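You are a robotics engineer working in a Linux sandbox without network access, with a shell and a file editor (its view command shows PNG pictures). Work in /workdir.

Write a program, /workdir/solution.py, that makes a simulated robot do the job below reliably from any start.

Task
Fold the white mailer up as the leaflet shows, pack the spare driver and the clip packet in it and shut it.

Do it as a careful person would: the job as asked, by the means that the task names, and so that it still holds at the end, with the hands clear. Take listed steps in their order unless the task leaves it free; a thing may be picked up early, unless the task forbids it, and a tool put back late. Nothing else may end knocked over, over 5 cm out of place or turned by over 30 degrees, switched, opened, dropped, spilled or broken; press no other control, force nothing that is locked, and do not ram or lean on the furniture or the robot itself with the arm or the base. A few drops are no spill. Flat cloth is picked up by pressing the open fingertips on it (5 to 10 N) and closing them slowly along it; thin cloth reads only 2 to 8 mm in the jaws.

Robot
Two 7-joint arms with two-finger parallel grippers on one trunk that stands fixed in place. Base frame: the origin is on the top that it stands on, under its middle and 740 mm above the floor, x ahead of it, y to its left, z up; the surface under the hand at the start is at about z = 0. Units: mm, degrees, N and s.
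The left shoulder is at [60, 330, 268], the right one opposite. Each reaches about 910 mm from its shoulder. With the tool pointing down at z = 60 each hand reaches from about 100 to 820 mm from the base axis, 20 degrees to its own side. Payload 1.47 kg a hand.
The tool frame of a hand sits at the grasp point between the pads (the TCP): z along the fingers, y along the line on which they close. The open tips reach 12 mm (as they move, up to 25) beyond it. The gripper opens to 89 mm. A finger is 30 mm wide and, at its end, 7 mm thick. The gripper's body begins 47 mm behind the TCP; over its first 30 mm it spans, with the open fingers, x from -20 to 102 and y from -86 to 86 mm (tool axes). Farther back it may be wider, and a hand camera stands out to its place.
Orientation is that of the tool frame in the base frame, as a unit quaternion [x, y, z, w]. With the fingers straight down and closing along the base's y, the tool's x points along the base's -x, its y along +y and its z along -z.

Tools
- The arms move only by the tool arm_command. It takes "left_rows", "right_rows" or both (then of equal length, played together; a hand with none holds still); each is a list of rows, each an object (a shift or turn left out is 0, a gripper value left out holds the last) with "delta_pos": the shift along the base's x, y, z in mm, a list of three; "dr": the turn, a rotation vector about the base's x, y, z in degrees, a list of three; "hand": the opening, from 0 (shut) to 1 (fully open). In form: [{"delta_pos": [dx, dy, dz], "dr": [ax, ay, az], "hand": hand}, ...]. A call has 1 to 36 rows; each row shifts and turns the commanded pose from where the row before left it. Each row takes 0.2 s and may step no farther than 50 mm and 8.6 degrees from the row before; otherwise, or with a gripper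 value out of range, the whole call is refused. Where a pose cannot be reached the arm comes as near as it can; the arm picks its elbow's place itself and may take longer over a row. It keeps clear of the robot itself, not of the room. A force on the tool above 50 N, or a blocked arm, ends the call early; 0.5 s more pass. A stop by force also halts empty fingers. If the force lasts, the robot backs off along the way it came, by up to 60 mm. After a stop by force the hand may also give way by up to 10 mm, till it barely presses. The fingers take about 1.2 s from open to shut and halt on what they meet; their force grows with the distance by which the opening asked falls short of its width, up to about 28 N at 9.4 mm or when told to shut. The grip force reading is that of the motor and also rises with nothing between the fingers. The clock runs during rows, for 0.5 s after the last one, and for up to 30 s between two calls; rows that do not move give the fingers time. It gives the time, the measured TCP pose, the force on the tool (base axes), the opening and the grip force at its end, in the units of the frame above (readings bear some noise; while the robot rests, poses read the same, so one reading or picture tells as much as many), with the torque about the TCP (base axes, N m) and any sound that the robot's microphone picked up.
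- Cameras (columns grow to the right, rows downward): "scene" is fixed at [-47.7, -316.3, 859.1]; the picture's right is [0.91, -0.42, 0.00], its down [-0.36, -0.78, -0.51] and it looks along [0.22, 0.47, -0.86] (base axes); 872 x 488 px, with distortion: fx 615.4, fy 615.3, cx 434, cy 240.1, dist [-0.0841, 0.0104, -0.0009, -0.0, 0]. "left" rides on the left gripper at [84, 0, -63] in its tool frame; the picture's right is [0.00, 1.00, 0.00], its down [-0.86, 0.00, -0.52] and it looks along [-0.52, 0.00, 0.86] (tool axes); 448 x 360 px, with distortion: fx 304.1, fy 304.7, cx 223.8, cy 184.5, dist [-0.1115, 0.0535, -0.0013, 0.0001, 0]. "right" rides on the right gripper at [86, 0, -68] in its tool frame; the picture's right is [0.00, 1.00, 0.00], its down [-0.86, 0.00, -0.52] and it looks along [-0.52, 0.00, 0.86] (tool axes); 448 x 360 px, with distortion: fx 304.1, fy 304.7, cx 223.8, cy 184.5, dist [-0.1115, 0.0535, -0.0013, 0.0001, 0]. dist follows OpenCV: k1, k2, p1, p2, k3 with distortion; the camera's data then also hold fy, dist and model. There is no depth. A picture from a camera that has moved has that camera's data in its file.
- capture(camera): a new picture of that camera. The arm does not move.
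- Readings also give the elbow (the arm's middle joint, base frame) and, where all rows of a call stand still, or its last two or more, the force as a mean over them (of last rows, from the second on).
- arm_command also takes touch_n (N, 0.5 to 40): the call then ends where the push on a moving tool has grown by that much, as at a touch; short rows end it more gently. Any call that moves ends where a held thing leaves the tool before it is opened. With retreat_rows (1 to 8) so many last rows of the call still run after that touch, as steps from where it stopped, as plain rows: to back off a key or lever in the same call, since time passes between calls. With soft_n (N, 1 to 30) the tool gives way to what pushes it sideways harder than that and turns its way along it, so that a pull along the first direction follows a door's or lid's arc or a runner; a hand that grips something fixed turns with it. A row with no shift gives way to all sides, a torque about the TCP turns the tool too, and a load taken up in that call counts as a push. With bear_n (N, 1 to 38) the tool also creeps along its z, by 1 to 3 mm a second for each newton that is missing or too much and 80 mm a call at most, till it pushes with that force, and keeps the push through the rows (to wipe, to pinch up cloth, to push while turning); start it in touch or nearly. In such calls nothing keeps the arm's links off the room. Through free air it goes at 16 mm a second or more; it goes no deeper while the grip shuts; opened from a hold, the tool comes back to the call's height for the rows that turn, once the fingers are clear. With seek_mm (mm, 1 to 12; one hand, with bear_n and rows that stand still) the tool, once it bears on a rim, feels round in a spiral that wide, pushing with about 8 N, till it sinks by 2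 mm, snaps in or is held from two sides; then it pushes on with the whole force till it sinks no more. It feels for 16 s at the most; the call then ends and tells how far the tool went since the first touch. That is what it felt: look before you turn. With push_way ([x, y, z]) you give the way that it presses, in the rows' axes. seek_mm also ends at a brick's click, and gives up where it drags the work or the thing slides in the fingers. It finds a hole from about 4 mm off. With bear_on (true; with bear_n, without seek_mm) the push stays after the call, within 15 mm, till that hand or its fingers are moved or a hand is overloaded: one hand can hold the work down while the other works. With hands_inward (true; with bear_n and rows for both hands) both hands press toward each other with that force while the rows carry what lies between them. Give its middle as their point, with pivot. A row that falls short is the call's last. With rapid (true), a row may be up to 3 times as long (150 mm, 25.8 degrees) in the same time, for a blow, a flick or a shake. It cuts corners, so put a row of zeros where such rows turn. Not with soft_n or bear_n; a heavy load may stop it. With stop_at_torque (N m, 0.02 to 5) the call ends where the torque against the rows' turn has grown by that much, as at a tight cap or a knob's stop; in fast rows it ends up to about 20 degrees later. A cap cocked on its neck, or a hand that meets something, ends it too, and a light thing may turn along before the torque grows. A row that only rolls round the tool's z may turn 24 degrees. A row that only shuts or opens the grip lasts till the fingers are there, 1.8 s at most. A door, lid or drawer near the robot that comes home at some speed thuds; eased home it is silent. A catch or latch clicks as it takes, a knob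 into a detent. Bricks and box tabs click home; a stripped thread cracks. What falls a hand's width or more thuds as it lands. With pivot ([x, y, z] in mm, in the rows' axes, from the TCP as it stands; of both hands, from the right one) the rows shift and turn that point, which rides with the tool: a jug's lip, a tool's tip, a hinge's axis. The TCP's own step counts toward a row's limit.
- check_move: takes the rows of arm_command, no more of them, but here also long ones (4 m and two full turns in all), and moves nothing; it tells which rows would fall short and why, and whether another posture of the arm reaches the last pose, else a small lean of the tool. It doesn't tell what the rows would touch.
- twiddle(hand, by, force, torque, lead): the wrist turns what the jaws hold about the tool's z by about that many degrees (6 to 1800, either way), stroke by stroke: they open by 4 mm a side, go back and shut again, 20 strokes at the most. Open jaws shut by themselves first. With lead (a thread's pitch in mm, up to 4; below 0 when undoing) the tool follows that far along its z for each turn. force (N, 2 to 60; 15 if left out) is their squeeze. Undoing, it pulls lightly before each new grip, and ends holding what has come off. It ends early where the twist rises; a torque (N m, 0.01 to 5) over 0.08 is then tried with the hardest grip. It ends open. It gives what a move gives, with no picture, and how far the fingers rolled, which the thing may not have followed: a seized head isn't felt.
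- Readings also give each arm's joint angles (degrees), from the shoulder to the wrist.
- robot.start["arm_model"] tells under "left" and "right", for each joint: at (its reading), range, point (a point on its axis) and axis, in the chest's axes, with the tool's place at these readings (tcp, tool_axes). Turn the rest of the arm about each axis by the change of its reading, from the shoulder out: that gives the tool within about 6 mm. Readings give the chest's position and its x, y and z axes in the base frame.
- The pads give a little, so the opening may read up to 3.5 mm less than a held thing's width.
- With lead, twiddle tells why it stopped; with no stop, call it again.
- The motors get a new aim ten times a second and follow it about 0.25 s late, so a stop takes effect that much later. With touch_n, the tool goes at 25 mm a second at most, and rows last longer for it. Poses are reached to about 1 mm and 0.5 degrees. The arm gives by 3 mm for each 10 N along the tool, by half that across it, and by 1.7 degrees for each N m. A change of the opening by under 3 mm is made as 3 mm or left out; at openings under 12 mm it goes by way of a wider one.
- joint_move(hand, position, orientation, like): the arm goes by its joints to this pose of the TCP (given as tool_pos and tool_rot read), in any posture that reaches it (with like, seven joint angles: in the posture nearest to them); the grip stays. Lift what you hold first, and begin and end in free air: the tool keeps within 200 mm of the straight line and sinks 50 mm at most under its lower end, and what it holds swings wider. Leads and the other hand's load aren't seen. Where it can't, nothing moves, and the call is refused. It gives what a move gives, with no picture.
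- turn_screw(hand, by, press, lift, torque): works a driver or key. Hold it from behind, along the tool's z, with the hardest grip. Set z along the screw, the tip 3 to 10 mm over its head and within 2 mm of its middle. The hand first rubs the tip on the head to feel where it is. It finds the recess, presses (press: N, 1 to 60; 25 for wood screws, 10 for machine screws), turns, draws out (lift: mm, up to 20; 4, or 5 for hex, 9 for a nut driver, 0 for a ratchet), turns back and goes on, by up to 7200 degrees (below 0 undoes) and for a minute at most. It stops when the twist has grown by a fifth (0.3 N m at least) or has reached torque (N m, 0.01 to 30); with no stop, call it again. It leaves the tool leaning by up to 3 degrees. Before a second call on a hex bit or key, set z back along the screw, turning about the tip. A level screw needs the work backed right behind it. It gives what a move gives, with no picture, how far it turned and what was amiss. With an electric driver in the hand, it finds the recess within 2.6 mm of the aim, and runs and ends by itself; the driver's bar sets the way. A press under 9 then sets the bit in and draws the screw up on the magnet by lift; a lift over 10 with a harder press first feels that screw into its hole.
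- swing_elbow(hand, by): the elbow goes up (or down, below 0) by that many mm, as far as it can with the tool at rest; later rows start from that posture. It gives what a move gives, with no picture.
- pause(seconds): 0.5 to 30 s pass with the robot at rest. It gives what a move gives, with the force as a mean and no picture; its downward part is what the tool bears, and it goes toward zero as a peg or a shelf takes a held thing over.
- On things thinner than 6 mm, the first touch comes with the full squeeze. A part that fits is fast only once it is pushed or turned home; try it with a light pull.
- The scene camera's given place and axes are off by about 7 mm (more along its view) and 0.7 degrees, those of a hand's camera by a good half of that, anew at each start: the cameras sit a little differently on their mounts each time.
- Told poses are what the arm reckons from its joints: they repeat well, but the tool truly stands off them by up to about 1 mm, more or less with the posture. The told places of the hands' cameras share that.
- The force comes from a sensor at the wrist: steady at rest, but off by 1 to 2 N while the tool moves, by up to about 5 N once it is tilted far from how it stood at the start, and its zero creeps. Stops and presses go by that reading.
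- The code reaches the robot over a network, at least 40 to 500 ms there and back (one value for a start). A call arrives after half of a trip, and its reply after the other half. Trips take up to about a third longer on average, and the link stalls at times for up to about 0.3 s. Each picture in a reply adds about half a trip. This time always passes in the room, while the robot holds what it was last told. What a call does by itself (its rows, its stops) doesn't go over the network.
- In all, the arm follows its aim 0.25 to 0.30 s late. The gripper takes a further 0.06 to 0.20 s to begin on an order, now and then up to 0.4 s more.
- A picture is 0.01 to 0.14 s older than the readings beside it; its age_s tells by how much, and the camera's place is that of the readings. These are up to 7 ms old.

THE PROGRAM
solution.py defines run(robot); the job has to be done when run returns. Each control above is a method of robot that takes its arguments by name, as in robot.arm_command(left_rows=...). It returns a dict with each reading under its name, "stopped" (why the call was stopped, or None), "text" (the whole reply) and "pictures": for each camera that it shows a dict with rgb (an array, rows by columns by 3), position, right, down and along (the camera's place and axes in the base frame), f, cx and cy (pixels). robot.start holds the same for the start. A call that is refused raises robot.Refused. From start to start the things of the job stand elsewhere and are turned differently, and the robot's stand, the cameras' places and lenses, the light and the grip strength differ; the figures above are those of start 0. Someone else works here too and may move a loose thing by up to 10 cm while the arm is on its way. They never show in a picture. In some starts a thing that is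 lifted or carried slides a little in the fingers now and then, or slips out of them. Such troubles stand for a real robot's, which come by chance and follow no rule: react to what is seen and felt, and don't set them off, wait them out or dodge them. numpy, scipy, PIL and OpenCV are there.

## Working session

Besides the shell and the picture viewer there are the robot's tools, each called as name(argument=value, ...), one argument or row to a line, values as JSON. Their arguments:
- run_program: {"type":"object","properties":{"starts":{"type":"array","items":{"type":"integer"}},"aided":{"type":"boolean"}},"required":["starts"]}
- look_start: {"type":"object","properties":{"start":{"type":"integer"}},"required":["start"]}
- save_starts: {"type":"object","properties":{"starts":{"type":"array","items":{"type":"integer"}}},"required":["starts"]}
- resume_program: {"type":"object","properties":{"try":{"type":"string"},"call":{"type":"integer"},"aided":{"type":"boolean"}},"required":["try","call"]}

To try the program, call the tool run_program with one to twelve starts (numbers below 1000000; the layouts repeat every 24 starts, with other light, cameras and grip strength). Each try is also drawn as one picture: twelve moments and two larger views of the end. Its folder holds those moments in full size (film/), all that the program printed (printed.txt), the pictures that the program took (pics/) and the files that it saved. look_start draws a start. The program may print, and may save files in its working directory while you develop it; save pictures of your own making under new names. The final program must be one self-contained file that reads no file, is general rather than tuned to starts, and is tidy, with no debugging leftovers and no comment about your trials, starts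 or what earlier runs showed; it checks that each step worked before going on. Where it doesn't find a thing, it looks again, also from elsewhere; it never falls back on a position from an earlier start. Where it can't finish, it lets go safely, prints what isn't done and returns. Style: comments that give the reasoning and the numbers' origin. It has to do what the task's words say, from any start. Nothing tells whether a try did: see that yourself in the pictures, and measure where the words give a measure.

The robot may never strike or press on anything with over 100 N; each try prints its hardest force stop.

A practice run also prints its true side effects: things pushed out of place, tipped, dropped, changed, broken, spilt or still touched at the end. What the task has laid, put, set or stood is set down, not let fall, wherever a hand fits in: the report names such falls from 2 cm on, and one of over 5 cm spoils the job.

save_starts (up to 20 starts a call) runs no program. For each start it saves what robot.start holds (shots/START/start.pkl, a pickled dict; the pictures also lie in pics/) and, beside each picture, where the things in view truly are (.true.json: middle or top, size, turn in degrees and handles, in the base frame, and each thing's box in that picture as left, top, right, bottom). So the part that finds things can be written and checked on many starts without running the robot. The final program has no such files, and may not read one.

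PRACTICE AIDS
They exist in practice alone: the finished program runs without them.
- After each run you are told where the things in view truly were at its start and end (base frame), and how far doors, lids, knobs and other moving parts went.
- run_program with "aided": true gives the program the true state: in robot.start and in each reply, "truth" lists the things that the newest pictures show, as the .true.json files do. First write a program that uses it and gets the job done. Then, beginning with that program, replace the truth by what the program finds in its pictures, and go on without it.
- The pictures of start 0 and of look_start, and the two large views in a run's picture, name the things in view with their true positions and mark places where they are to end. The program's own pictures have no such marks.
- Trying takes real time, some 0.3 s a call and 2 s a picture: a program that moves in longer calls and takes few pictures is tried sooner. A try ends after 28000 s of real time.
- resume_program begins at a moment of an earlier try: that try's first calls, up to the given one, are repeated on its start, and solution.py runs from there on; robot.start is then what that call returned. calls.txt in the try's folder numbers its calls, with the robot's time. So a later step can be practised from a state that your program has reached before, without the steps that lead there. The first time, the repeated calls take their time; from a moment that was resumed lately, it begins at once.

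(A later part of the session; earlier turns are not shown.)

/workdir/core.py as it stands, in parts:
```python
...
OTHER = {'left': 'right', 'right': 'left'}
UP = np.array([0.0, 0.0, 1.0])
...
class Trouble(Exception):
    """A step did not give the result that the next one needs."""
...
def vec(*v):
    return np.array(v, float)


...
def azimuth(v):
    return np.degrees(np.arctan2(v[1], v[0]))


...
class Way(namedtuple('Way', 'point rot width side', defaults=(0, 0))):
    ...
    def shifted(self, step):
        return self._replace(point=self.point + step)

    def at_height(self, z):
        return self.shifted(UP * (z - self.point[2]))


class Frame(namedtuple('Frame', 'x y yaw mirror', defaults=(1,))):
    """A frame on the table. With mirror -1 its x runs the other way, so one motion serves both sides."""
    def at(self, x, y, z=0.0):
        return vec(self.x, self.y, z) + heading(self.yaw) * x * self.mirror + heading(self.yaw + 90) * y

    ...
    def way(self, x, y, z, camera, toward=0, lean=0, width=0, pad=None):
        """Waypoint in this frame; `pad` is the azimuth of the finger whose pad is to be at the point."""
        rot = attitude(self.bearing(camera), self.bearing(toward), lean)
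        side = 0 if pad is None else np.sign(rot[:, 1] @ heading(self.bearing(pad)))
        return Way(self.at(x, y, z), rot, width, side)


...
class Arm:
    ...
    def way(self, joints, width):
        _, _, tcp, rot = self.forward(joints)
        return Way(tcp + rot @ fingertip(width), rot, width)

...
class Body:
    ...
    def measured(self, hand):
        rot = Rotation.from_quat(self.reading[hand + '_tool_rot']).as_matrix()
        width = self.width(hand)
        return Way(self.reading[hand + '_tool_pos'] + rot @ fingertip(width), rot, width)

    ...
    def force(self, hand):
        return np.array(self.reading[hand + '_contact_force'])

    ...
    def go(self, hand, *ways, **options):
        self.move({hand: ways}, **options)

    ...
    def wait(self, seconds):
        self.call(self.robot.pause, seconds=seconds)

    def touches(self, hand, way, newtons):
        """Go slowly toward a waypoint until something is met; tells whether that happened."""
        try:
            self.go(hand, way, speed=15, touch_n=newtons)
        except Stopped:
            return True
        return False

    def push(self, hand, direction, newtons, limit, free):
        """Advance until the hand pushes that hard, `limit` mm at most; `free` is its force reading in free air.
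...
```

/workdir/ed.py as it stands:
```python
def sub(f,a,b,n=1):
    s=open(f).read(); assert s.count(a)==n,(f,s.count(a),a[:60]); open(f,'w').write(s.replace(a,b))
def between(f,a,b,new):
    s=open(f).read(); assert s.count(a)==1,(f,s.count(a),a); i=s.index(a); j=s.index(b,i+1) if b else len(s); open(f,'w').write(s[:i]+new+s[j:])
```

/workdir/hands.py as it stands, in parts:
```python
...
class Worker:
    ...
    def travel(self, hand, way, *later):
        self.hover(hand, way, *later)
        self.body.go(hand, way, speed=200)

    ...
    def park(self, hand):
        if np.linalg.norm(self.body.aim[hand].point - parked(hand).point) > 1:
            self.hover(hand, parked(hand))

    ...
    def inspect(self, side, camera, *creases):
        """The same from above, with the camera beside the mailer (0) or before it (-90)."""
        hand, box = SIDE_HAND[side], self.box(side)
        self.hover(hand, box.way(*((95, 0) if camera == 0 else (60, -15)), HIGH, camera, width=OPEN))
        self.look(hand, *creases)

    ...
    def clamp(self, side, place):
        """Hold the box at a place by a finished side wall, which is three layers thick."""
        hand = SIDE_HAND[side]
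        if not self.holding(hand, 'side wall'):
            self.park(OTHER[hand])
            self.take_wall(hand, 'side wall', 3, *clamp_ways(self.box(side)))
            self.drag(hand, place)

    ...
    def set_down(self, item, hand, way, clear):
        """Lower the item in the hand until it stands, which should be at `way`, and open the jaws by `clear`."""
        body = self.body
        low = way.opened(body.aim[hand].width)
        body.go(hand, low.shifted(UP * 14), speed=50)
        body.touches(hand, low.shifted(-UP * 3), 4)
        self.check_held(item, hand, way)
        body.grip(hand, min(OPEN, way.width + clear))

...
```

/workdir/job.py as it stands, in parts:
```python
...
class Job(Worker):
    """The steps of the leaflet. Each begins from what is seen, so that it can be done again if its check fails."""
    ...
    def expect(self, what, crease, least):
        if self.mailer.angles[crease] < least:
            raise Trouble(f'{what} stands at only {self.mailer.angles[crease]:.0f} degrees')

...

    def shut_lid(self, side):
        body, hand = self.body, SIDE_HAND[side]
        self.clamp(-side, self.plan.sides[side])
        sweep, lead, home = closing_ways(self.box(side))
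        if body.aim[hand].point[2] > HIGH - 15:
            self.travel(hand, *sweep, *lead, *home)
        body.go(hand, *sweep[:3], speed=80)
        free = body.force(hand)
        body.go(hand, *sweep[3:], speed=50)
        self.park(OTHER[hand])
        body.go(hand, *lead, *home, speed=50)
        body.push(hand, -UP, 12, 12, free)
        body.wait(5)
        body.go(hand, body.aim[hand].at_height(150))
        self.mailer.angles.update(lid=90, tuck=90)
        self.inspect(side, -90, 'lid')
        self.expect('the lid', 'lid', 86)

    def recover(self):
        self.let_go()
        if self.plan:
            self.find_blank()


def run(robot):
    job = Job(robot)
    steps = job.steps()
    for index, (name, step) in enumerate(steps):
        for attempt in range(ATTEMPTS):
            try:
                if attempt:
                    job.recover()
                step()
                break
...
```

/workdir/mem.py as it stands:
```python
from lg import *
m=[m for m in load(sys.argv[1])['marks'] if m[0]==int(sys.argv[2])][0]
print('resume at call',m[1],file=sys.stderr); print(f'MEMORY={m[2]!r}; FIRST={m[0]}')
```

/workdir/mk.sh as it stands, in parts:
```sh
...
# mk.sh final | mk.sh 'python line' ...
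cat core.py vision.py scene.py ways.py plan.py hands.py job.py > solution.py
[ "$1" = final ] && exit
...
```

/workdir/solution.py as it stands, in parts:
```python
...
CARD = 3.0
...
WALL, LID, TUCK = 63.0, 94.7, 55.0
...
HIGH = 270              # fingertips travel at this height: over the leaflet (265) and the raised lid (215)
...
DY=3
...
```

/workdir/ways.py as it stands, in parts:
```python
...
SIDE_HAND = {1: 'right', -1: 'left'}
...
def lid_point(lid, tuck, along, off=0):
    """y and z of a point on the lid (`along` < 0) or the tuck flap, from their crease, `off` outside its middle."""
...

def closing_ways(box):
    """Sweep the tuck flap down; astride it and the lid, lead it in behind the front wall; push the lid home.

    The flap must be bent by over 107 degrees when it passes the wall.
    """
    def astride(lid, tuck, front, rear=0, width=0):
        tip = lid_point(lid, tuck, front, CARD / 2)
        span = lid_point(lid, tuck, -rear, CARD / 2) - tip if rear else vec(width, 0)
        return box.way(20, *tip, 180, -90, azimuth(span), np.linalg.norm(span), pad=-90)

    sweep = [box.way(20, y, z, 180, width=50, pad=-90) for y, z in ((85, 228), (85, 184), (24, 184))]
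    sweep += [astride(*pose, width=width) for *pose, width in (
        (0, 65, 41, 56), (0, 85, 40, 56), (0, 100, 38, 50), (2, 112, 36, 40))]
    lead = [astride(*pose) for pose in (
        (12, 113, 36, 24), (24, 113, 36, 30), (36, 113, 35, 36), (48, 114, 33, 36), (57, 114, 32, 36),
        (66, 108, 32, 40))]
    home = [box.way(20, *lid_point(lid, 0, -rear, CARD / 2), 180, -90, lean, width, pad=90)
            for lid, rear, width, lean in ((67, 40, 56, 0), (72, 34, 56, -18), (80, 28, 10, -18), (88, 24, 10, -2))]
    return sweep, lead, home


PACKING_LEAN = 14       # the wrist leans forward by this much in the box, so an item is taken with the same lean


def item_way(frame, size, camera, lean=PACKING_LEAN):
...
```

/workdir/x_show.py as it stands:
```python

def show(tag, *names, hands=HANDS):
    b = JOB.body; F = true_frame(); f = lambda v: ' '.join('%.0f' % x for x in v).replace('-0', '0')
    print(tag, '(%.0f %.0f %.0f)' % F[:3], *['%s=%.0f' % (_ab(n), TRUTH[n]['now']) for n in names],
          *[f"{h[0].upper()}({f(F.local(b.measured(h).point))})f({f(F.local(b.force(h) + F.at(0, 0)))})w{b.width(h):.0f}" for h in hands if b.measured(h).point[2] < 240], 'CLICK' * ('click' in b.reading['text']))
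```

resume_program(
  try="043_start56",
  call=452,
  aided=true,
)

```text
start 56: the program ran to its end; ended at 964 s after 54 calls; force stops 0; side effects: none; picture: runs/046_start56/film.png
truly, at the start (base frame, mm): white mailer middle [110.0, -185.0, 2.0], turned -27.0 degrees; spare driver middle [273.0, 117.0, 11.0], turned -140.0 degrees; white mailer inside top [112.0, -182.0, 3.0], turned -27.0 degrees; clip packet middle [181.0, -511.0, 9.0], turned -83.0 degrees; leaflet middle [509.0, -15.0, 133.0], turned -89.0 degrees; white mailer right lid wing middle [267.0, -87.0, 2.0], turned to 0.0 degrees (shut 90.0, open 0.0); white mailer right back ear middle [237.0, -161.0, 2.0], turned to 0.0 degrees (shut 90.0, open 0.0); white mailer tuck flap middle [217.0, 24.0, 2.0], turned to -0.0 degrees (shut 90.0, open 0.0); white mailer lid middle [183.0, -43.0, 2.0], turned to -0.0 degrees (shut 90.0, open 0.0); white mailer right inner wall middle [274.0, -269.0, 2.0], turned to -0.0 degrees (shut 90.0, open 0.0); white mailer right wall top middle [244.0, -253.0, 2.0], turned to -0.0 degrees (shut 90.0, open 0.0); white mailer right outer wall middle [213.0, -238.0, 2.0], turned to -0.0 degrees (shut 90.0, open 0.0); white mailer back wall middle [147.0, -114.0, 2.0], turned to -0.0 degrees (shut 90.0, open 0.0)
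truly, at the end (base frame, mm): 
truly, parts that move: white mailer right lid wing turns from 90 (shut) to 0 (open) degrees: 0 at the start, 0 to 101.5 on the way, 101.4 at the end; white mailer right back ear turns from 90 (shut) to 0 (open) degrees: 0 at the start, 0 to 89.4 on the way, 89.4 at the end; white mailer tuck flap turns from 90 (shut) to 0 (open) degrees: -0 at the start, -0.3 to 115 on the way, 88.1 at the end; white mailer lid turns from 90 (shut) to 0 (open) degrees: -0 at the start, -13.5 to 91.5 on the way, 91.5 at the end; white mailer right inner wall turns from 90 (shut) to 0 (open) degrees: -0 at the start, -0 to 93.5 on the way, 93.5 at the end; white mailer right wall top turns from 90 (shut) to 0 (open) degrees: -0 at the start, -0 to 88.8 on the way, 85.8 at the end; white mailer right outer wall turns from 90 (shut) to 0 (open) degrees: -0 at the start, -0 to 89.7 on the way, 89.6 at the end; white mailer back wall turns from 90 (shut) to 0 (open) degrees: -0 at the start, -0 to 91.2 on the way, 91.2 at the end
12 #22 885s (306 1 -90) bw=89 fw=90 liw=88 llw=95 low=90 lwt=91 rbe=89 rfe=89 riw=93 rlw=102 row=90 rwt=87 tf=33
sweep (306 1 -90) l=8 tf=108 L(-18 34 149)f(0 -1 5)w40 
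unclamp (306 1 -90) l=8 tf=110 L(-18 34 148)f(0 0 4)w40 
0 (306 1 -90) l=11 tf=112 L(-18 24 141)f(0 0 4)w33 
1 (306 1 -90) l=16 tf=114 L(-18 11 131)f(0 1 4)w34 
2 (306 1 -90) l=28 tf=114 L(-18 -1 118)f(-1 0 5)w38 
3 (307 0 -90) l=44 tf=115 L(-19 -13 102)f(1 0 4)w39 
4 (308 1 -90) l=56 tf=114 L(-18 -20 90)f(0 0 2)w38 
5 (310 1 -90) l=66 tf=111 L(-19 -24 79)f(0 0 1)w39 
6 (312 1 -90) l=73 tf=103 L(-19 -25 75)f(-1 -1 3)w42 
7 (313 1 -90) l=78 tf=100 L(-19 -27 73)f(0 -1 2)w47 
8 (309 2 -89) l=80 tf=98 L(-18 -30 78)f(-1 0 2)w50 
9 (303 2 -88) l=82 tf=97 L(-19 -17 75)f(0 -1 2)w10 
10 (301 2 -88) l=86 tf=93 L(-19 -19 69)f(0 1 1)w10 
push (301 2 -88) l=92 tf=88 L(-19 -17 62)f(-4 1 11)w10 
up (301 2 -88) l=92 tf=88 L(-19 -19 150)f(0 0 0)w10 
later (301 2 -88) l=92 tf=88 L(-18 -19 150)f(0 0 0)w10 
13 #48 956s (301 2 -88) lfe=89 l=92 tf=88
end #54 964s (301 2 -88) 151
```

```bash
cd /workdir && sed -i 's/^DY=3/DY=-3/' solution.py; cat vision.py
```

```text
# ------------------------------------------------------------------ the things

# Sizes of the mailer, measured in calibrated pictures. Its frame has the origin in the middle of the
# floor, x along the front wall and y toward the lid. Every crease is shut at 90 degrees.
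CARD = 3.0
HALF_LENGTH, HALF_WIDTH = 83.3, 49.0
WALL, LID, TUCK = 63.0, 94.7, 55.0
EAR_X, WING_X = 80.0, 72.0
SIDE_FOLD, SIDE_END = 146.6, 216.0

Panel = namedtuple('Panel', 'parent hinge out outline')     # `out`: azimuth in which it leaves its crease
Marks = namedtuple('Marks', 'panel point out cut')          # points along the edges of all panels


def panel(parent, hinge, out, *corners):
    outline = np.array(corners, float)
    if cv2.contourArea(outline.astype(np.float32), oriented=True) < 0:
        outline = outline[::-1]
    return Panel(parent, vec(*hinge, 0), out, outline)


def symmetric(*corners):
    return [*corners, *[(-x, y) for x, y in corners[::-1]]]


def mailer_panels():
    top, end = HALF_WIDTH + WALL, HALF_WIDTH + WALL + LID
    panels = {
        'floor': panel(None, (0, 0), 0, *symmetric((HALF_LENGTH, -HALF_WIDTH), (HALF_LENGTH, HALF_WIDTH))),
        'front': panel('floor', (0, -HALF_WIDTH), -90, *symmetric((EAR_X, -top), (EAR_X, -HALF_WIDTH))),
        'back': panel('floor', (0, HALF_WIDTH), 90, *symmetric((EAR_X, HALF_WIDTH), (EAR_X, top))),
        'lid': panel('back', (0, top), 90, *symmetric((WING_X, top), (WING_X, end))),
        'tuck': panel('lid', (0, end), 90, *symmetric((68, end), (68, 242), (62, 256), (48, end + TUCK)))}
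    ear = (EAR_X, 52), (123.5, 52), (123.5, 94.5), (100, 109.5), (EAR_X, 109.5)
    for s in (1, -1):
        for name, parent, corners in (
                ('front ear', 'front', [(x, -y) for x, y in ear]),
                ('back ear', 'back', ear),
                ('wing', 'lid', ((WING_X, 114), (104, 128), (126, 154), (126, 180), (WING_X, 199))),
                ('outer', 'floor', ((HALF_LENGTH, -50.5), (SIDE_FOLD, -50.5), (SIDE_FOLD, 50.5), (HALF_LENGTH, 50.5))),
                ('rim', ('outer', s), ((SIDE_FOLD, -47), (153.2, -47), (153.2, 47), (SIDE_FOLD, 47))),
                ('inner', ('rim', s), ((153.2, -46), (213.3, -43), (213.3, 43), (153.2, 46)))):
            panels[name, s] = panel(parent, (s * corners[0][0], 0), 90 - s * 90, *np.array(corners) * (s, 1))
    return panels


class Card:
    """A thing of flat convex panels joined by creases: the mailer, or the leaflet as one leaning panel."""

    def __init__(self, panels, **angles):
        self.panels = panels
        self.frame = None
        self.angles = {name: angles.get(name, 0.0) for name in panels}
        self.sides = []         # outward normals and offsets of each panel's edges
        rows = []
        for index, part in enumerate(panels.values()):
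            steps = np.roll(part.outline, -1, axis=0) - part.outline
            lengths = np.linalg.norm(steps, axis=1)
            normals = steps[:, ::-1] * (1, -1) / lengths[:, None]
            self.sides.append((normals, (normals * part.outline).sum(axis=1)))
            for corner, step, count, normal in zip(part.outline, steps, (lengths // 6).astype(int), normals):
                rows += [(index, *(corner + step * (i + 0.5) / count), 0, *normal, 0) for i in range(count)]
        rows = np.array(rows)
        beyond = rows[:, 1:3] + 4 * rows[:, 4:6]
        joined = np.any([self.within(i, beyond) for i in range(len(panels))], axis=0)
        self.marks = Marks(rows[:, 0].astype(int), rows[:, 1:4], rows[:, 4:], ~joined)

    def within(self, index, flat, margin=0.0):
        normals, offsets = self.sides[index]
        return (flat[:, :2] @ normals.T <= offsets + margin).all(axis=1)

    def poses(self, frame, angles):
        """Attitudes and shifts that take the middle plane of each panel from the flat blank to the base frame."""
        poses = {None: (turn(UP * frame.yaw), vec(frame.x, frame.y, CARD / 2))}
        for name, part in self.panels.items():
            rot, shift = poses[part.parent]
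            folded = rot @ turn(heading(part.out - 90) * angles[name])
            poses[name] = folded, shift + (rot - folded) @ part.hinge
        return [np.array(column) for column in zip(*map(poses.get, self.panels))]

    def edges(self, frame, angles):
        """Places of the marks, their outward directions and the normals of their panels."""
        rots, shifts = self.poses(frame, angles)
        rots = rots[self.marks.panel]
        return (np.einsum('nij,nj->ni', rots, self.marks.point) + shifts[self.marks.panel],
                np.einsum('nij,nj->ni', rots, self.marks.out), rots[:, :, 2])

    def hits(self, eye, points, angles):
        """For each panel, how many mm beyond each point the ray from the eye meets it; inf if it doesn't."""
        rays = points - eye
        lengths = np.linalg.norm(rays, axis=1)
        beyond = []
        for index, (rot, shift) in enumerate(zip(*self.poses(self.frame, angles))):
            origin, along = (eye - shift) @ rot, rays @ rot
            share = -origin[2] / (along[:, 2] + 1e-9)
            met = self.within(index, origin + along * share[:, None], CARD / 2)
            beyond.append(np.where(met & (share > 0), (share - 1) * lengths, np.inf))
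        return np.array(beyond)

    def visible(self, view, angles):
        """The marks where a white face ends in this view: against the table, or at the dark flutes of a cut edge.

        Gives which they are, on which face of the card they lie, their pixels and the pixel steps outward.
        """
        points, out, normals = self.edges(self.frame, angles)
        sight = view.eye - points
        sight /= np.linalg.norm(sight, axis=1)[:, None]
        facing = (sight * normals).sum(axis=1)
        lift = np.sign(facing)[:, None] * CARD / 2
        points = points + lift * normals
        own = self.marks.panel, np.arange(len(points))
        before, behind = self.hits(view.eye, points, angles), self.hits(view.eye, points + 5 * out, angles)
        before[own] = behind[own] = np.inf
        flutes = self.marks.cut & ((sight * out).sum(axis=1) > 0.4)
        seen = ((np.abs(facing) > 0.17) & (before.min(axis=0) > 0) & view.shows(points)
                & (flutes | np.isinf(behind).all(axis=0)))
        pixels = view.project(points)
        across = (view.project(points + np.cross(out, normals)) - pixels)[:, ::-1] * (1, -1)
        across *= (np.sign((across * (view.project(points + out) - pixels)).sum(axis=1))
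                   / np.linalg.norm(across, axis=1))[:, None]
        return np.flatnonzero(seen), lift[seen], pixels[seen], across[seen]

    def cover(self, view):
        """The pixels that the thing takes up in a view, with a small margin."""
        mask = np.zeros(view.light.shape, np.uint8)
        points = self.edges(self.frame, self.angles)[0]
        ahead = (points - view.eye) @ view.axes[:, 2] > 20
        for index in np.unique(self.marks.panel[ahead]):
            pixels = view.project(points[ahead & (self.marks.panel == index)])
            cv2.fillConvexPoly(mask, cv2.convexHull(pixels.astype(np.int32)), 1)
        return cv2.dilate(mask, np.ones((9, 9))) > 0

    def search(self, views, xs, ys, yaws):
        """Put the thing at that point of a grid where most of its cut edges have white within and dark without."""
        step = xs[1] - xs[0]
        points, out, _ = self.edges(Frame(0, 0, 0), self.angles)
        pairs = np.array([points - out * step * 0.8, points + out * step * 0.8])[:, self.marks.cut]
        pairs = pairs[:, ::pairs.shape[1] // 60]
        shifts = np.array(list(itertools.product(xs, ys, [0])), np.float32)
        scores = np.zeros((len(yaws), len(shifts)))
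        for score, yaw in zip(scores, yaws):
            turned = (pairs @ turn(UP * yaw).T).astype(np.float32)
            for view in views:
                within, without = view.sample(view.light, view.project(turned[:, None] + shifts[:, None]))
                score += np.nansum(np.clip(within - without, -0.6, 0.6), axis=1)
        yaw, shift = np.unravel_index(scores.argmax(), scores.shape)
        self.frame = Frame(*map(float, shifts[shift, :2]), float(yaws[yaw]))

    def fit(self, views, creases=(), cameras=()):
        """Fit place and turn, and the given creases and cameras, to the edges; gives the share of edges found."""
        def unpack(numbers):
            for camera, error in zip(cameras, numbers[3 + len(creases):].reshape(-1, 6)):
                camera.error = error
            return Frame(*numbers[:3]), {**self.angles, **dict(zip(creases, numbers[3:]))}

        def misses(numbers):
            points, _, normals = self.edges(*unpack(numbers))
            return np.concatenate([((view.project(points[which] + lift * normals[which]) - found) * across).sum(axis=1)
                                   for view, which, lift, found, across in matches])

        # What is known beforehand weighs like this many mm or degrees for one pixel.
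        doubt = np.r_[100, 100, 50, [8] * len(creases), [1, 1, 1, 8, 8, 8] * len(cameras)]
        first = numbers = np.r_[self.frame[:3], [self.angles[c] for c in creases], np.ravel([c.error for c in cameras])]
        for reach in (12, 7, 4, 3):
            matches, sought = [], 0
            for view in views:
                which, lift, pixels, across = self.visible(view, self.angles)
                found, clear = view.find_edges(pixels, across, reach)
                matches.append((view, which[clear], lift[clear], found[clear], across[clear]))
                sought += len(which)
            numbers = least_squares(lambda n: np.r_[misses(n), (n - first) / doubt], numbers, loss='cauchy',
                                    f_scale=reach / 5, max_nfev=15).x
            self.frame, self.angles = unpack(numbers)
        self.matches = matches  # DEV
        self.res = misses(numbers)  # DEV
        return (np.abs(misses(numbers)) < 1.5).sum() / max(sought, 40)


class Item:
    """A small carton that is to be packed. `tints` is the range of its tint (see View) over that of the table."""

    def __init__(self, name, size, tints):
        self.name, self.size, self.tints = name, vec(*size), tints
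        self.frame = None       # x along its length
        self.doubted = False    # whether it may have moved since it was seen

    @staticmethod
    def corners(frame, size):
        return frame.place(np.array(list(itertools.product((-0.5, 0.5), (-0.5, 0.5), (0, 1)))) * size)

    def balls(self):
        radius = self.size[1] / 2
        along = np.linspace(-1, 1, 3) * (self.size[0] / 2 - radius * 0.6)
        return np.array([(*self.frame.at(x, 0, self.size[2] / 2), radius) for x in along])

    def lies_in(self, view):
        """Whether a view shows its tint all over the place where its top should be."""
        top = np.array(list(itertools.product(np.linspace(-0.42, 0.42, 8), np.linspace(-0.36, 0.36, 5), [1])))
        top = self.frame.place(top * self.size)
        bare = view.shows(top) & (view.sample(view.tint, view.project(top)) < 0.07)
        return bare.sum() <= 4

    def sightings(self, view, covered):
        """Misfit in mm, frame and size (flat or on its side) for each patch of its tint outside the `covered` pixels.

        A patch is compared with the carton's outline by how far each reaches in 24 directions.
        """
        mask = (view.tint > self.tints[0]) & ~covered
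        mask = cv2.morphologyEx(mask.astype(np.uint8), cv2.MORPH_OPEN, np.ones((3, 3)))
        directions = np.array([heading(a)[:2] for a in range(0, 360, 15)]).T
        for outline in cv2.findContours(mask, cv2.RETR_EXTERNAL, cv2.CHAIN_APPROX_SIMPLE)[0]:
            middle = view.ground(cv2.minAreaRect(outline)[0], self.size[2] / 2)
            scale = np.linalg.norm(middle - view.eye) / view.picture['f']
            if not 0.4 < cv2.contourArea(cv2.convexHull(outline)) * scale ** 2 / self.size[:2].prod() < 4:
                continue
            if np.median(view.tint[cv2.drawContours(np.zeros_like(mask), [outline], 0, 1, -1) > 0]) > self.tints[1]:
                continue
            reach = (outline[:, 0] @ directions).max(axis=0) + 1.2      # blur and shadow take that many pixels
            for (size, doubt), yaw in itertools.product(((self.size, 0), (self.size[[0, 2, 1]], 0.4)), (0, 60, 120)):
                fit = least_squares(
                    lambda n: (view.project(self.corners(Frame(*n), size)) @ directions).max(axis=0) - reach,
                    (*middle[:2], yaw), max_nfev=12)
                yield np.sqrt(np.mean(fit.fun ** 2)) * scale + doubt, Frame(*fit.x), size


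# ------------------------------------------------------------------ seeing

class Camera:
    """What is learnt about a hand's camera: how it truly sits, and the tint that it gives the table."""

    def __init__(self):
        self.error = np.zeros(6)        # a turn and a shift in its own axes
        self.table_tint = 0.0


class View:
    """A picture from a hand's camera, without the parts that the robot hides."""

    def __init__(self, picture, camera, robot_balls):
        self.picture, self.camera, self.robot_balls = picture, camera, robot_balls
        self.rgb = np.asarray(picture['rgb'], np.float32)
        self.told_axes = np.array([picture['right'], picture['down'], picture['along']]).T
        hidden = np.zeros(self.rgb.shape[:2], np.uint8)
        depths = (robot_balls[:, :3] - self.eye) @ self.told_axes[:, 2]
        for pixel, depth, radius in zip(self.project(robot_balls[:, :3]), depths, robot_balls[:, 3]):
            if depth > 1.5 * radius:
                cv2.circle(hidden, pixel.astype(int).tolist(), int(picture['f'] * (radius + 3) / depth), 1, -1)
        # White card and brown table differ most in blue; the logarithm takes out the strength of the light.
        self.light = np.where(hidden, np.nan, np.log(self.rgb[..., 2] + 10)).astype(np.float32)
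        # Green over red stays the same in shadow: 0 on the table, 0.09 on the floor, 0.17 on white, 0.7 on green.
        red, green, _ = cv2.split(cv2.GaussianBlur(self.rgb, (0, 0), 0.8) + 4)
        self.tint = np.log(green / red) - camera.table_tint

    @property
    def eye(self):
        return self.picture['position'] + self.told_axes @ self.camera.error[3:]

    @property
    def axes(self):
        return self.told_axes @ turn(self.camera.error[:3])

    def project(self, points):
        lens = self.picture
        axes = self.axes.astype(points.dtype)
        local = ((points - self.eye.astype(points.dtype)).reshape(-1, 3) @ axes).reshape(points.shape)
        depth = np.maximum(local[..., 2], 1)
        x, y = local[..., 0] / depth, local[..., 1] / depth
        k1, k2, p1, p2, k3 = map(float, lens.get('dist', [0] * 5))
        r2 = np.minimum(x * x + y * y, 1.5)     # the lens formula holds only within the picture
        gain = 1 + r2 * (k1 + r2 * (k2 + r2 * k3)) + 2 * (p1 * y + p2 * x) * (r2 < 1.5)
        return np.stack([lens['cx'] + lens['f'] * (x * gain + p2 * r2),
                         lens['cy'] + lens.get('fy', lens['f']) * (y * gain + p1 * r2)], axis=-1)

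    def ground(self, pixel, height):
        """The point at that height which a pixel shows."""
        lens = self.picture
        bent = np.array([[[(pixel[0] - lens['cx']) / lens['f'], (pixel[1] - lens['cy']) / lens['f']]]])
        ray = self.axes @ np.r_[cv2.undistortPoints(bent, np.eye(3), vec(*lens.get('dist', [0] * 5))).ravel(), 1]
        return self.eye + ray * (height - self.eye[2]) / min(ray[2], -0.05)

    @staticmethod
    def sample(image, pixels):
        """Values of an image at pixels; nan outside."""
        return ndimage.map_coordinates(image, (pixels[..., 1], pixels[..., 0]), order=1, cval=np.nan)

    def shows(self, points):
        return ~np.isnan(self.sample(self.light, self.project(points)))

    def find_edges(self, pixels, across, reach):
        """Within `reach` pixels along `across`, where the picture darkens most, and whether it does so clearly."""
        steps = np.arange(-reach - 1, reach + 1.1, 0.5)
        blue = np.exp(self.sample(self.light, pixels[:, None] + across[:, None] * steps[:, None]))
        fall, steps = np.nan_to_num(blue[:, :-4] - blue[:, 4:]), steps[2:-2]
        best = np.arange(len(pixels)), (fall * (1 - 0.5 * (steps / reach) ** 2)).argmax(axis=1)
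        weight = np.maximum(fall - 0.5 * fall[best][:, None], 1e-9) * (np.abs(steps - steps[best[1], None]) <= 2)
        offset = weight @ steps / weight.sum(axis=1)
        return pixels + across * offset[:, None], fall[best] > 0.14 * blue[best]
```

resume_program(
  try="043_start56",
  call=452,
  aided=true,
)

```text
start 56: the program ran to its end; ended at 964 s after 53 calls; force stops 0; side effects: none; picture: runs/047_start56/film.png
truly, at the start (base frame, mm): white mailer middle [110.0, -185.0, 2.0], turned -27.0 degrees; spare driver middle [273.0, 117.0, 11.0], turned -140.0 degrees; white mailer inside top [112.0, -182.0, 3.0], turned -27.0 degrees; clip packet middle [181.0, -511.0, 9.0], turned -83.0 degrees; leaflet middle [509.0, -15.0, 133.0], turned -89.0 degrees; white mailer right lid wing middle [267.0, -87.0, 2.0], turned to 0.0 degrees (shut 90.0, open 0.0); white mailer right back ear middle [237.0, -161.0, 2.0], turned to 0.0 degrees (shut 90.0, open 0.0); white mailer tuck flap middle [217.0, 24.0, 2.0], turned to -0.0 degrees (shut 90.0, open 0.0); white mailer lid middle [183.0, -43.0, 2.0], turned to -0.0 degrees (shut 90.0, open 0.0); white mailer right inner wall middle [274.0, -269.0, 2.0], turned to -0.0 degrees (shut 90.0, open 0.0); white mailer right wall top middle [244.0, -253.0, 2.0], turned to -0.0 degrees (shut 90.0, open 0.0); white mailer right outer wall middle [213.0, -238.0, 2.0], turned to -0.0 degrees (shut 90.0, open 0.0); white mailer back wall middle [147.0, -114.0, 2.0], turned to -0.0 degrees (shut 90.0, open 0.0)
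truly, at the end (base frame, mm): 
truly, parts that move: white mailer right lid wing turns from 90 (shut) to 0 (open) degrees: 0 at the start, 0 to 101.5 on the way, 101.4 at the end; white mailer right back ear turns from 90 (shut) to 0 (open) degrees: 0 at the start, 0 to 89.5 on the way, 89.4 at the end; white mailer tuck flap turns from 90 (shut) to 0 (open) degrees: -0 at the start, -0.4 to 107.1 on the way, 50 at the end; white mailer lid turns from 90 (shut) to 0 (open) degrees: -0 at the start, -13.2 to 86.5 on the way, 52.9 at the end; white mailer right inner wall turns from 90 (shut) to 0 (open) degrees: -0 at the start, -0 to 94.1 on the way, 94.1 at the end; white mailer right wall top turns from 90 (shut) to 0 (open) degrees: -0 at the start, -0 to 88.8 on the way, 85.2 at the end; white mailer right outer wall turns from 90 (shut) to 0 (open) degrees: -0 at the start, -0 to 89.8 on the way, 89.6 at the end; white mailer back wall turns from 90 (shut) to 0 (open) degrees: -0 at the start, -0 to 91.2 on the way, 91.1 at the end
12 #22 885s (306 0 -90) bw=89 fw=90 liw=88 llw=95 low=90 lwt=91 rbe=89 rfe=89 riw=93 rlw=102 row=90 rwt=87 tf=32
sweep (305 0 -90) l=9 tf=103 L(-19 29 148)f(0 -1 4)w40 
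unclamp (305 0 -90) l=9 tf=105 L(-19 29 148)f(0 0 4)w40 
0 (305 0 -90) l=11 tf=106 L(-19 18 141)f(0 0 3)w33 
1 (305 0 -90) l=20 tf=107 L(-20 7 132)f(0 1 5)w34 
2 (305 0 -90) l=34 tf=105 L(-19 -7 118)f(-1 0 5)w38 
3 (306 0 -90) l=49 tf=106 L(-19 -18 101)f(0 -1 4)w38 
4 (308 0 -90) l=54 tf=105 L(-18 -24 95)f(-2 3 10)w40 
5 (308 0 -90) l=54 tf=106 L(-17 -25 92)f(-6 2 26)w45 
6 (308 0 -90) l=62 tf=91 L(-16 -24 91)f(-8 -2 32)w46 
7 (315 0 -90) l=80 tf=62 L(-19 -34 72)f(0 0 2)w46 
8 (310 1 -89) l=82 tf=62 L(-20 -37 78)f(-1 0 2)w50 
9 (297 2 -88) l=82 tf=62 L(-19 -16 74)f(0 0 2)w9 
10 (296 1 -87) l=85 tf=54 L(-19 -18 70)f(0 1 3)w9 
push (296 1 -87) l=86 tf=46 L(-19 -18 69)f(-3 -1 13)w9 
up (292 4 -88) l=53 tf=50 L(-17 -16 151)f(0 0 0)w10 
later (292 4 -88) l=53 tf=50 L(-17 -16 150)f(0 0 -1)w10 
13 #47 955s (292 4 -88) l=53 tf=50
end #53 964s (292 4 -88) 162
```

```bash
cd /workdir && cat scene.py; cat p.py | head -30; cat v.py | head -40
```

```text
# ------------------------------------------------------------------ the scene

HIGH = 270              # fingertips travel at this height: over the leaflet (265) and the raised lid (215)
LEAFLET_SLOPE = 54      # the leaflet is a sheet of 420 x 328 mm that leans back from 96 mm before its middle
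AMPLE = 12              # clearance that is safe, since the things are placed to about 3 mm
AHEAD = 625            # a wall stands behind the table, 640 mm ahead of the robot
ARM_LEVERS = vec(7, 8, 6, 7, 4, 5, 2)       # mm that the hand goes, at most, for one degree of each joint

Posture = namedtuple('Posture', 'room joints swept')


def as_balls(points, radius=0.0):
    return np.c_[points, np.full(len(points), radius)]


def parked(hand):
    return Way(vec(290, 530 if hand == 'left' else -530, HIGH + 50), attitude(0), OPEN)


def approach(way, high=HIGH):
    """From the travelling height straight down to a waypoint."""
    return [way.at_height(z) for z in np.linspace(max(high, way.point[2]), way.point[2], 4)]


def choose(options, what, ample=0.7):
    """Of (room, choice) pairs in the order of preference, the first with ample room, else the roomiest."""
    most, best = 0.25, None
    for room, choice in options:
        if room > most:
            most, best = room, choice
        if most > ample:
            break
    if best is None:
        raise Trouble(f'there is no room to {what}')
    return best


class Scene:
    """Where the things are, as the hands' cameras last saw them, and how much room they leave the arms."""

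    def __init__(self, body):
        self.body = body
        self.cameras = {h: Camera() for h in HANDS}
        self.mailer = Card(mailer_panels())
        self.leaflet = Card({'sheet': panel(None, (0, -96), 90, *symmetric((210, -96), (210, 232)))},
                            sheet=LEAFLET_SLOPE)
        self.items = [Item('spare driver', (74, 36, 22), (0.10, 0.35)), Item('clip packet', (62, 42, 17), (0.33, 9))]
        self.table = None       # lines that bound it: unit normals and offsets
        self.idle = {h: arm.balls(next(arm.postures([parked(h)]))[1][0], OPEN) for h, arm in body.arm.items()}

    def view(self, hand):
        picture = self.body.robot.capture(camera=hand)['pictures'][hand]
        return View(picture, self.cameras[hand], np.vstack([MAST, *map(self.body.balls, HANDS)]))

    def survey(self, views, central):
        """Find everything in views from all round; the flat blank serves to calibrate the cameras."""
        mailer, leaflet = self.mailer, self.leaflet
        mailer.search(central, np.arange(-120, 420, 12), np.arange(-360, 361, 12), np.arange(0, 360, 6))
        if mailer.fit(views, cameras=list(self.cameras.values())) < 0.6:
            self.cameras = {h: Camera() for h in HANDS}
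            raise Trouble('the mailer was not found')
        points, out, _ = mailer.edges(mailer.frame, mailer.angles)
        beside = (points + 14 * out)[mailer.marks.cut]
        for camera in self.cameras.values():
            camera.table_tint += np.nanpercentile(
                [view.sample(view.tint, view.project(beside)) for view in views if view.camera is camera], 30)
        views = [View(view.picture, view.camera, view.robot_balls) for view in views]
        self.outline_table(views)
        ahead = [view for view in views if view.axes[0, 2] > -0.2]
        leaflet.search(ahead, np.arange(250, 700, 20), np.arange(-600, 601, 20), np.arange(-135, -44, 6))
        if leaflet.fit(views) < 0.45:
            leaflet.frame = None        # not on the part of the table where the hands will work
        for item in self.items:
            self.spot(item, views)

    def outline_table(self, views):
        """The table is convex: take the hull of the wide brown patches round the mailer."""
        grid = np.stack(np.meshgrid(np.arange(-600.0, 800, 10), np.arange(-900.0, 900, 10), [0.0]), axis=-1)[:, :, 0]
        brown = np.zeros(grid.shape[:2], bool)
        for view in views:
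            tint = view.sample(cv2.blur(view.tint, (5, 5)), view.project(grid))
            brown |= ndimage.binary_opening(view.shows(grid) & (tint < 0.04), np.ones((5, 5)))
        patches = ndimage.label(brown)[0]
        near = np.linalg.norm(self.mailer.frame.local(grid), axis=-1) < 350
        self.table = ConvexHull(grid[np.isin(patches, patches[brown & near])][:, :2]).equations

    def spot(self, item, views):
        """Look for an item in these views; tells whether it was found."""
        cards = [card for card in (self.mailer, self.leaflet) if card.frame]
        sightings = [sighting for view in views
                     for sighting in item.sightings(view, np.any([card.cover(view) for card in cards], axis=0))
                     if sighting[0] < 2.2 and self.table_margin(sighting[1].at(0, 0)) > -20]
        if sightings:
            _, item.frame, item.size = min(sightings, key=lambda sighting: sighting[0])
            item.doubted = False
        return bool(sightings)

    def track(self, views, creases):
        """Measure the mailer anew, searching round its last place if it isn't there; tells whether it was found."""
        mailer = self.mailer
        last, angles = mailer.frame, mailer.angles
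        if mailer.fit(views, creases) > 0.6:
            return True
        steps = np.arange(-120, 121, 10)
        mailer.angles = angles
        mailer.search(views, last.x + steps, last.y + steps, last.yaw + np.arange(-40, 41, 4))
        if mailer.fit(views, creases) > 0.6:
            return True
        mailer.frame, mailer.angles = last, angles
        return False

    def table_margin(self, points):
        return -(points[..., :2] @ self.table[:, :2].T + self.table[:, 2]).max()

    def leaflet_gap(self, balls):
        if self.leaflet.frame is None:
            return np.inf
        x, y, z = self.leaflet.frame.local(balls[:, :3]).T
        sheet = z * cos(LEAFLET_SLOPE) - (y + 96) * sin(LEAFLET_SLOPE)
        return (np.max([np.abs(x) - 210, y - 97, z - 265, sheet], axis=0) - balls[:, 3]).min()

    def mailer_balls(self, frame=None, **angles):
        return as_balls(self.mailer.edges(frame or self.mailer.frame, {**self.mailer.angles, **angles})[0][::2])

    def item_balls(self, but=None):
        return [item.balls() for item in self.items if item.frame and item is not but]

    def clearance(self, balls, obstacles):
        """Least distance of an arm from its own shoulder, the wall, the leaflet and other obstacles."""
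        return min(gap(balls[SHOULDER], balls[FOREARM]), AHEAD - (balls[:, 0] + balls[:, 3]).max(),
                   self.leaflet_gap(balls), gap(balls[MOVING], obstacles))

    def posture(self, hand, ways, obstacles):
        """The freest posture along waypoints: its room, from 0 (none) to 1, its joint angles and the balls it sweeps."""
        arm, best = self.body.arm[hand], Posture(-np.inf, None, None)
        for ease, path in arm.postures(ways):
            swept = [arm.balls(joints, way.width) for joints, way in zip(path, ways)]
            clear = min(self.clearance(balls, obstacles) for balls in swept) / AMPLE
            room = ease * min(1, clear) if clear > 0 else clear + ease - 1
            if room > best.room:
                best = Posture(room, path[0], swept)
            if room > 0.85:
                break
        return best

    def room(self, hand, ways, *obstacles):
        """The same for a motion that is only planned; most are ruled out quickly by the gripper alone."""
        obstacles = np.vstack([MAST, self.idle[OTHER[hand]][COLUMN], *obstacles])
        gripper = np.vstack([hand_balls(way) for way in ways])
        if min(gap(gripper, obstacles), gap(gripper, self.idle[hand][COLUMN]), self.leaflet_gap(gripper)) < 2:
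            return Posture(0, None, None)
        return self.posture(hand, ways, obstacles)

    def swings_clear(self, hand, start, end, obstacles, margin):
        """Whether an arm clears everything by `margin` on the straight way between two postures.

        The robot goes that way only if the tool stays within 200 mm of a straight line and sinks 50 mm at most.
        """
        arm = self.body.arm[hand]
        path = np.linspace(start, end, int(np.abs(end - start) @ ARM_LEVERS / 40) + 3)
        tools = np.array([arm.forward(joints)[2] for joints in path])
        line = np.linspace(tools[0], tools[-1], 20)
        return (cdist(tools, line).min(axis=1).max() < 190 and tools[:, 2].min() > line[:, 2].min() - 40
                and all(self.clearance(arm.balls(joints, self.body.width(hand)), obstacles) >= margin
                        for joints in path))

    def swing_route(self, hand, start, end, obstacles, tries):
        """Postures to swing through: the end alone, or after one of `tries` that are drawn ever farther afield."""
        arm, chance = self.body.arm[hand], np.random.default_rng(0)

        def clearance(joints):
            return self.clearance(arm.balls(joints, self.body.width(hand)), obstacles)

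        margin = min(2 * AMPLE, clearance(start), clearance(end)) - 4
        if self.swings_clear(hand, start, end, obstacles, margin):
            return [end]
        for spread in np.linspace(8, 45, tries):
            via = start + (end - start) * chance.random(7) + chance.normal(0, spread, 7)
            if (arm.ease(via) > 0.3 and clearance(via) > margin
                    and all(self.swings_clear(hand, via, other, obstacles, margin) for other in (start, end))):
                return [via, end]
        return None
import pickle,sys,time,sim
for f in 'core vision scene ways plan'.split(): exec(compile(open(f+'.py').read(),f+'.py','exec'))
np.set_printoptions(precision=1,suppress=True,linewidth=200)
class R: start=pickle.load(open('shots/0/start.pkl','rb'))
def mkscene(k):
    T=sim.layout(k); S=Scene(Body(R)); g=lambda n:Frame(*T[n]['centre'][:2],T[n]['yaw']) if n in T else None
    S.mailer.frame=g('white mailer'); S.leaflet.frame=g('leaflet')
    for it in S.items: it.frame=g(it.name)
    x0,x1,y0,y1=sim.table(k); S.table=np.array([[-1,0,x0],[1,0,-x1],[0,-1,y0],[0,1,-y1]],float); return S
_choose=choose
def choose(o,w,a=.7):
    global LAST; L=[]; c=_choose((L.append(x[0]) or x for x in o),w,a); LAST=max(L); SC.append(round(float(LAST),2)); return c
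SC=[]
fr=lambda F:'(%.0f,%.0f,%.0f)'%F[:3]
def detail(S,hand,ways,tag,*obs):
    arm=S.body.arm[hand]; e,path=max(arm.postures(ways),key=lambda x:x[0],default=(0,None))
    if not path: print(tag,hand,'no path'); return
    B=[arm.balls(q,w.width) for q,w in zip(path,ways)]
    print(tag,hand[0],'ease',[int(100*arm.ease(q)) for q in path],'col %.0f mast %.0f leaf %.0f'%(min(gap(b[SHOULDER],b[FOREARM]) for b in B),min(gap(b[6:],MAST) for b in B),min(S.leaflet_gap(b) for b in B)),[round(min(gap(b[6:],o) for b in B)) for o in obs],path[int(np.argmin([arm.ease(q) for q in path]))].round())
    return np.vstack(B)
def fold(S,work,sides=(1,-1)):
  for side in sides:
    box = work.side(side)
    ears = ear_ways(box, 79 if side == leaflet_side(S, work) else 60)
    pry = edge_way(hinge_frame(box, ('inner', 1), camera=-90), 73, 0)
    for tag,ways in zip('ear side wing front'.split(),([*ears[0][::2], *ears[1][3::2]], [pry, *roll_ways(box)[4::3]], wing_ways(box)[::3],[edge_way(hinge_frame(box.side(-side), 'front', -32, -90), 71, 0)])):
        detail(S,SIDE_HAND[side],[ways[0].at_height(HIGH), *ways],tag)
def rais(S,box):
    hinge = hinge_frame(box, 'tuck', 30)
    ways = straddle_ways(hinge, TUCK,40)
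import pickle,sys,time
exec(open('core.py').read()); exec(compile(open('vision.py').read(),'vision.py','exec')); np.set_printoptions(precision=1,suppress=True,linewidth=200)
st=pickle.load(open('shots/0/start.pkl','rb')); ARM={h:Arm(st['arm_model'][h],np.array(st['chest position'])) for h in HANDS}
def mkview(p,cams):
    r=p['reading']; return View(p['pic'],cams[p['hand']],np.vstack([MAST]+[ARM[h].balls(np.array(r[h+'_joint angles']),min(89,r[h+'_grip_width'])) for h in HANDS]))
def survey(k):
    S=pickle.load(open(f'runs/039_start{k}/survey.pkl','rb')); cams={h:Camera() for h in HANDS}
    return [mkview(p,cams) for p in S['P']],cams,S['T']
def paint(view,card=None,z=1):
    im=view.rgb[:,:,::-1].astype(np.uint8).copy(); im[np.isnan(view.light),2]=160; im=cv2.resize(im,None,fx=z,fy=z,interpolation=cv2.INTER_CUBIC)
    if card:
        for p in card.visible(view,card.angles)[2]: cv2.circle(im,tuple((((p+.5)*z-.5)*8).astype(int).tolist()),8,(0,0,255),-1,shift=3)
    return im
```

```bash
cd /workdir && python3 - <<'E'
from ed import *
between('ways.py','def closing_ways(box):','\n\nPACKING_LEAN','''def closing_ways(box):
    """Sweep the tuck flap down; astride it and the lid, lead it to the front wall and in behind it; push the lid home.

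    The flap must be bent by over 107 degrees when it passes the wall. At 115 it meets the wings, so the jaws are set
    for a little more, which leaves a margin both ways.
    """
    def astride(lid, tuck, front, rear=0, width=0):
        tip = lid_point(lid, tuck, front, CARD / 2)
        span = lid_point(lid, tuck, -rear, CARD / 2) - tip if rear else vec(width, 0)
        return box.way(20, *tip, 180, -90, azimuth(span), np.linalg.norm(span), pad=-90)

    sweep = [box.way(20, y, z, 180, width=50, pad=-90) for y, z in ((85, 228), (85, 184), (24, 184))]
    sweep += [astride(*pose, width=width) for *pose, width in (
        (0, 65, 41, 56), (0, 85, 40, 56), (0, 100, 38, 50), (2, 114, 36, 40))]
    lead = [astride(lid, 120, 30, rear) for lid, rear in ((10, 22), (22, 28), (36, 34), (48, 36), (56, 36), (64, 36))]
    home = [astride(*pose) for pose in ((69, 118, 29, 37), (75, 114, 20, 42), (80, 105, 12, 46))]
    home += [box.way(20, *lid_point(lid, 0, -rear, CARD / 2), 180, -90, lean, width, pad=90)
             for lid, rear, width, lean in ((82, 42, 50, -10), (84, 32, 10, -10), (88, 28, 10, -2))]
    return sweep, lead, home
''')
between('job.py','    def shut_lid(self, side):','    def recover','''    def shut_lid(self, side):
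        body, hand = self.body, SIDE_HAND[side]
        self.clamp(-side, self.plan.sides[side])
        box = self.box(side)
        sweep, lead, home = closing_ways(box)
        if body.aim[hand].point[2] > HIGH - 15:
            self.travel(hand, *sweep, *lead, *home)
        body.go(hand, *sweep[:3], speed=80)
        free = body.force(hand)
        body.go(hand, *sweep[3:], speed=50)
        self.park(OTHER[hand])
        body.go(hand, *lead[:-2], speed=50)
        for _ in range(3):
            if not body.touches(hand, lead[-2:], 7):
                break
            # The flap has come down on the wall, so the box stands farther back than thought.
            box = Frame(*box.at(0, 3.5)[:2], box.yaw, side)
            _, lead, home = closing_ways(box)
            body.go(hand, *lead[-4:-2], speed=50)
        else:
            raise Trouble('the tuck flap does not pass the front wall')
        body.go(hand, *home, speed=50)
        body.push(hand, -UP, 12, 12, free)
        body.wait(5)
        height = body.measured(hand).point[2]
        body.go(hand, body.aim[hand].at_height(150))
        self.mailer.angles.update(lid=90, tuck=90)
        if height > WALL + CARD:
            raise Trouble('the lid does not go down')
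        self.inspect(side, -90, 'lid')
        self.expect('the lid', 'lid', 86)

''')
sub('core.py','''    def touches(self, hand, way, newtons):
        """Go slowly toward a waypoint until something is met; tells whether that happened."""
        try:
            self.go(hand, way, speed=15, touch_n=newtons)''','''    def touches(self, hand, ways, newtons):
        """Go slowly along waypoints until something is met; tells whether that happened."""
        try:
            self.go(hand, *ways, speed=15, touch_n=newtons)''')
sub('hands.py','body.touches(hand, low.shifted(-UP * 3), 4)','body.touches(hand, [low.shifted(-UP * 3)], 4)')
E
cat > x1.py <<'E'
_shut = Job.shut_lid
def shut_lid(self, side):
    f = self.mailer.frame; self.mailer.frame = Frame(*f.at(0, DY)[:2], f.yaw)
    _shut(self, side)
Job.shut_lid = shut_lid
E
./mk.sh TRUE_TRACK=True ATTEMPTS=1 "$(python3 mem.py 043/56 12)" DY=-6; cat x_show.py x1.py >> solution.py; python3 -c "import solution"
```

```text
resume at call 452
```

resume_program(
  try="043_start56",
  call=452,
  aided=true,
)

```text
start 56: the program ran to its end; ended at 928 s after 44 calls; force stops 0; side effects: none; picture: runs/048_start56/film.png
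truly, at the start (base frame, mm): white mailer middle [110.0, -185.0, 2.0], turned -27.0 degrees; spare driver middle [273.0, 117.0, 11.0], turned -140.0 degrees; white mailer inside top [112.0, -182.0, 3.0], turned -27.0 degrees; clip packet middle [181.0, -511.0, 9.0], turned -83.0 degrees; leaflet middle [509.0, -15.0, 133.0], turned -89.0 degrees; white mailer right lid wing middle [267.0, -87.0, 2.0], turned to 0.0 degrees (shut 90.0, open 0.0); white mailer right back ear middle [237.0, -161.0, 2.0], turned to 0.0 degrees (shut 90.0, open 0.0); white mailer tuck flap middle [217.0, 24.0, 2.0], turned to -0.0 degrees (shut 90.0, open 0.0); white mailer lid middle [183.0, -43.0, 2.0], turned to -0.0 degrees (shut 90.0, open 0.0); white mailer right inner wall middle [274.0, -269.0, 2.0], turned to -0.0 degrees (shut 90.0, open 0.0); white mailer right wall top middle [244.0, -253.0, 2.0], turned to -0.0 degrees (shut 90.0, open 0.0); white mailer right outer wall middle [213.0, -238.0, 2.0], turned to -0.0 degrees (shut 90.0, open 0.0); white mailer back wall middle [147.0, -114.0, 2.0], turned to -0.0 degrees (shut 90.0, open 0.0)
truly, at the end (base frame, mm): white mailer middle [306.0, 5.0, 2.0], turned -88.0 degrees; spare driver middle [309.0, -26.0, 14.0], turned 3.0 degrees; clip packet middle [307.0, 38.0, 12.0], turned -178.0 degrees
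truly, parts that move: white mailer right lid wing turns from 90 (shut) to 0 (open) degrees: 0 at the start, 0 to 101.5 on the way, 101.4 at the end; white mailer right back ear turns from 90 (shut) to 0 (open) degrees: 0 at the start, 0 to 89.5 on the way, 89.4 at the end; white mailer tuck flap turns from 90 (shut) to 0 (open) degrees: -0 at the start, -0 to 107.3 on the way, 50.4 at the end; white mailer lid turns from 90 (shut) to 0 (open) degrees: -0 at the start, -13.7 to 86.6 on the way, 52.6 at the end; white mailer right inner wall turns from 90 (shut) to 0 (open) degrees: -0 at the start, -0 to 93.5 on the way, 93.5 at the end; white mailer right wall top turns from 90 (shut) to 0 (open) degrees: -0 at the start, -0 to 88.8 on the way, 85.8 at the end; white mailer right outer wall turns from 90 (shut) to 0 (open) degrees: -0 at the start, -0 to 89.9 on the way, 89.6 at the end; white mailer back wall turns from 90 (shut) to 0 (open) degrees: -0 at the start, -0 to 91.2 on the way, 91.2 at the end
12 #22 884s (306 0 -90) bw=89 fw=90 liw=88 llw=95 low=90 lwt=91 rbe=89 rfe=89 riw=93 rlw=102 row=90 rwt=87 tf=33
13 #38 920s (306 5 -88) l=53 tf=50
Could not shut the lid: the lid does not go down.
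Not done:
end #44 928s (306 5 -88) 141
```

```bash
cd /workdir && python3 lg.py 048/56 22: l | head -40; sed -i 's/^DY=-6/DY=4/' solution.py
```

```text
22 fold_tuck L(-44 30 228)f(0 0 -1)w66 
23 shut_lid/shut_lid L(-20 43 184)f(0 1 0)w50 bw=91 l=7 tf=36 
24 L(-20 26 147)f(0 -1 4)w40 l=9 tf=105 
25 end/grip L(-20 26 147)f(0 -1 4)w40 
26 rise/end L(-20 26 146)f(0 -1 4)w40 
27 hover/rise L(-20 26 146)f(0 0 4)w40 
28 swing/swing L(-20 26 146)f(0 0 4)w40 
29 hover/grip L(-20 26 146)f(0 -1 4)w40 
30 shut_lid/shut_lid L(-18 -19 103)f(0 0 3)w36 l=48 tf=107 
31 shut_lid/touches L(-19 -23 97)f(0 0 3)w36 cp=309 30 12 -179 0 l=54 tf=106 stopped in row 5 (left hand): the force on the tool changed by as much as was asked
32 shut_lid/shut_lid L(-18 -25 102)f(0 0 2)w36 wm=317 2 2 -90 0 sd=320 -29 14 1 0 cp=319 32 12 -179 0 tf=96 
33 shut_lid/touches L(-18 -37 83)f(-1 0 1)w35 wm=321 2 2 -90 0 sd=323 -29 14 2 0 cp=323 33 12 -180 0 l=68 tf=84 
34 shut_lid/shut_lid L(-19 -27 70)f(1 1 3)w10 wm=310 2 2 -88 0 sd=313 -29 14 3 0 cp=310 36 12 -178 0 l=86 tf=52 
35 shut_lid/push L(-19 -27 69)f(-2 -1 10)w10 tf=48 
36 L(-19 -27 69)f(-2 -1 11)w10 tf=46 
37 shut_lid/wait L(-19 -27 69)f(-3 0 11)w10 tf=42 
38 shut_lid/shut_lid L(-17 -24 149)f(0 0 0)w10 wm=306 5 2 -88 0 sd=309 -26 14 3 0 cp=307 38 12 -178 0 l=53 tf=50 
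39 let_go/grip L(-17 -24 149)f(0 0 0)w26 
40 let_go L(-16 -23 194)f(0 0 0)w26 
41 let_go/rise 
42 swing/swing 
43 hover/grip 
44 picture
```

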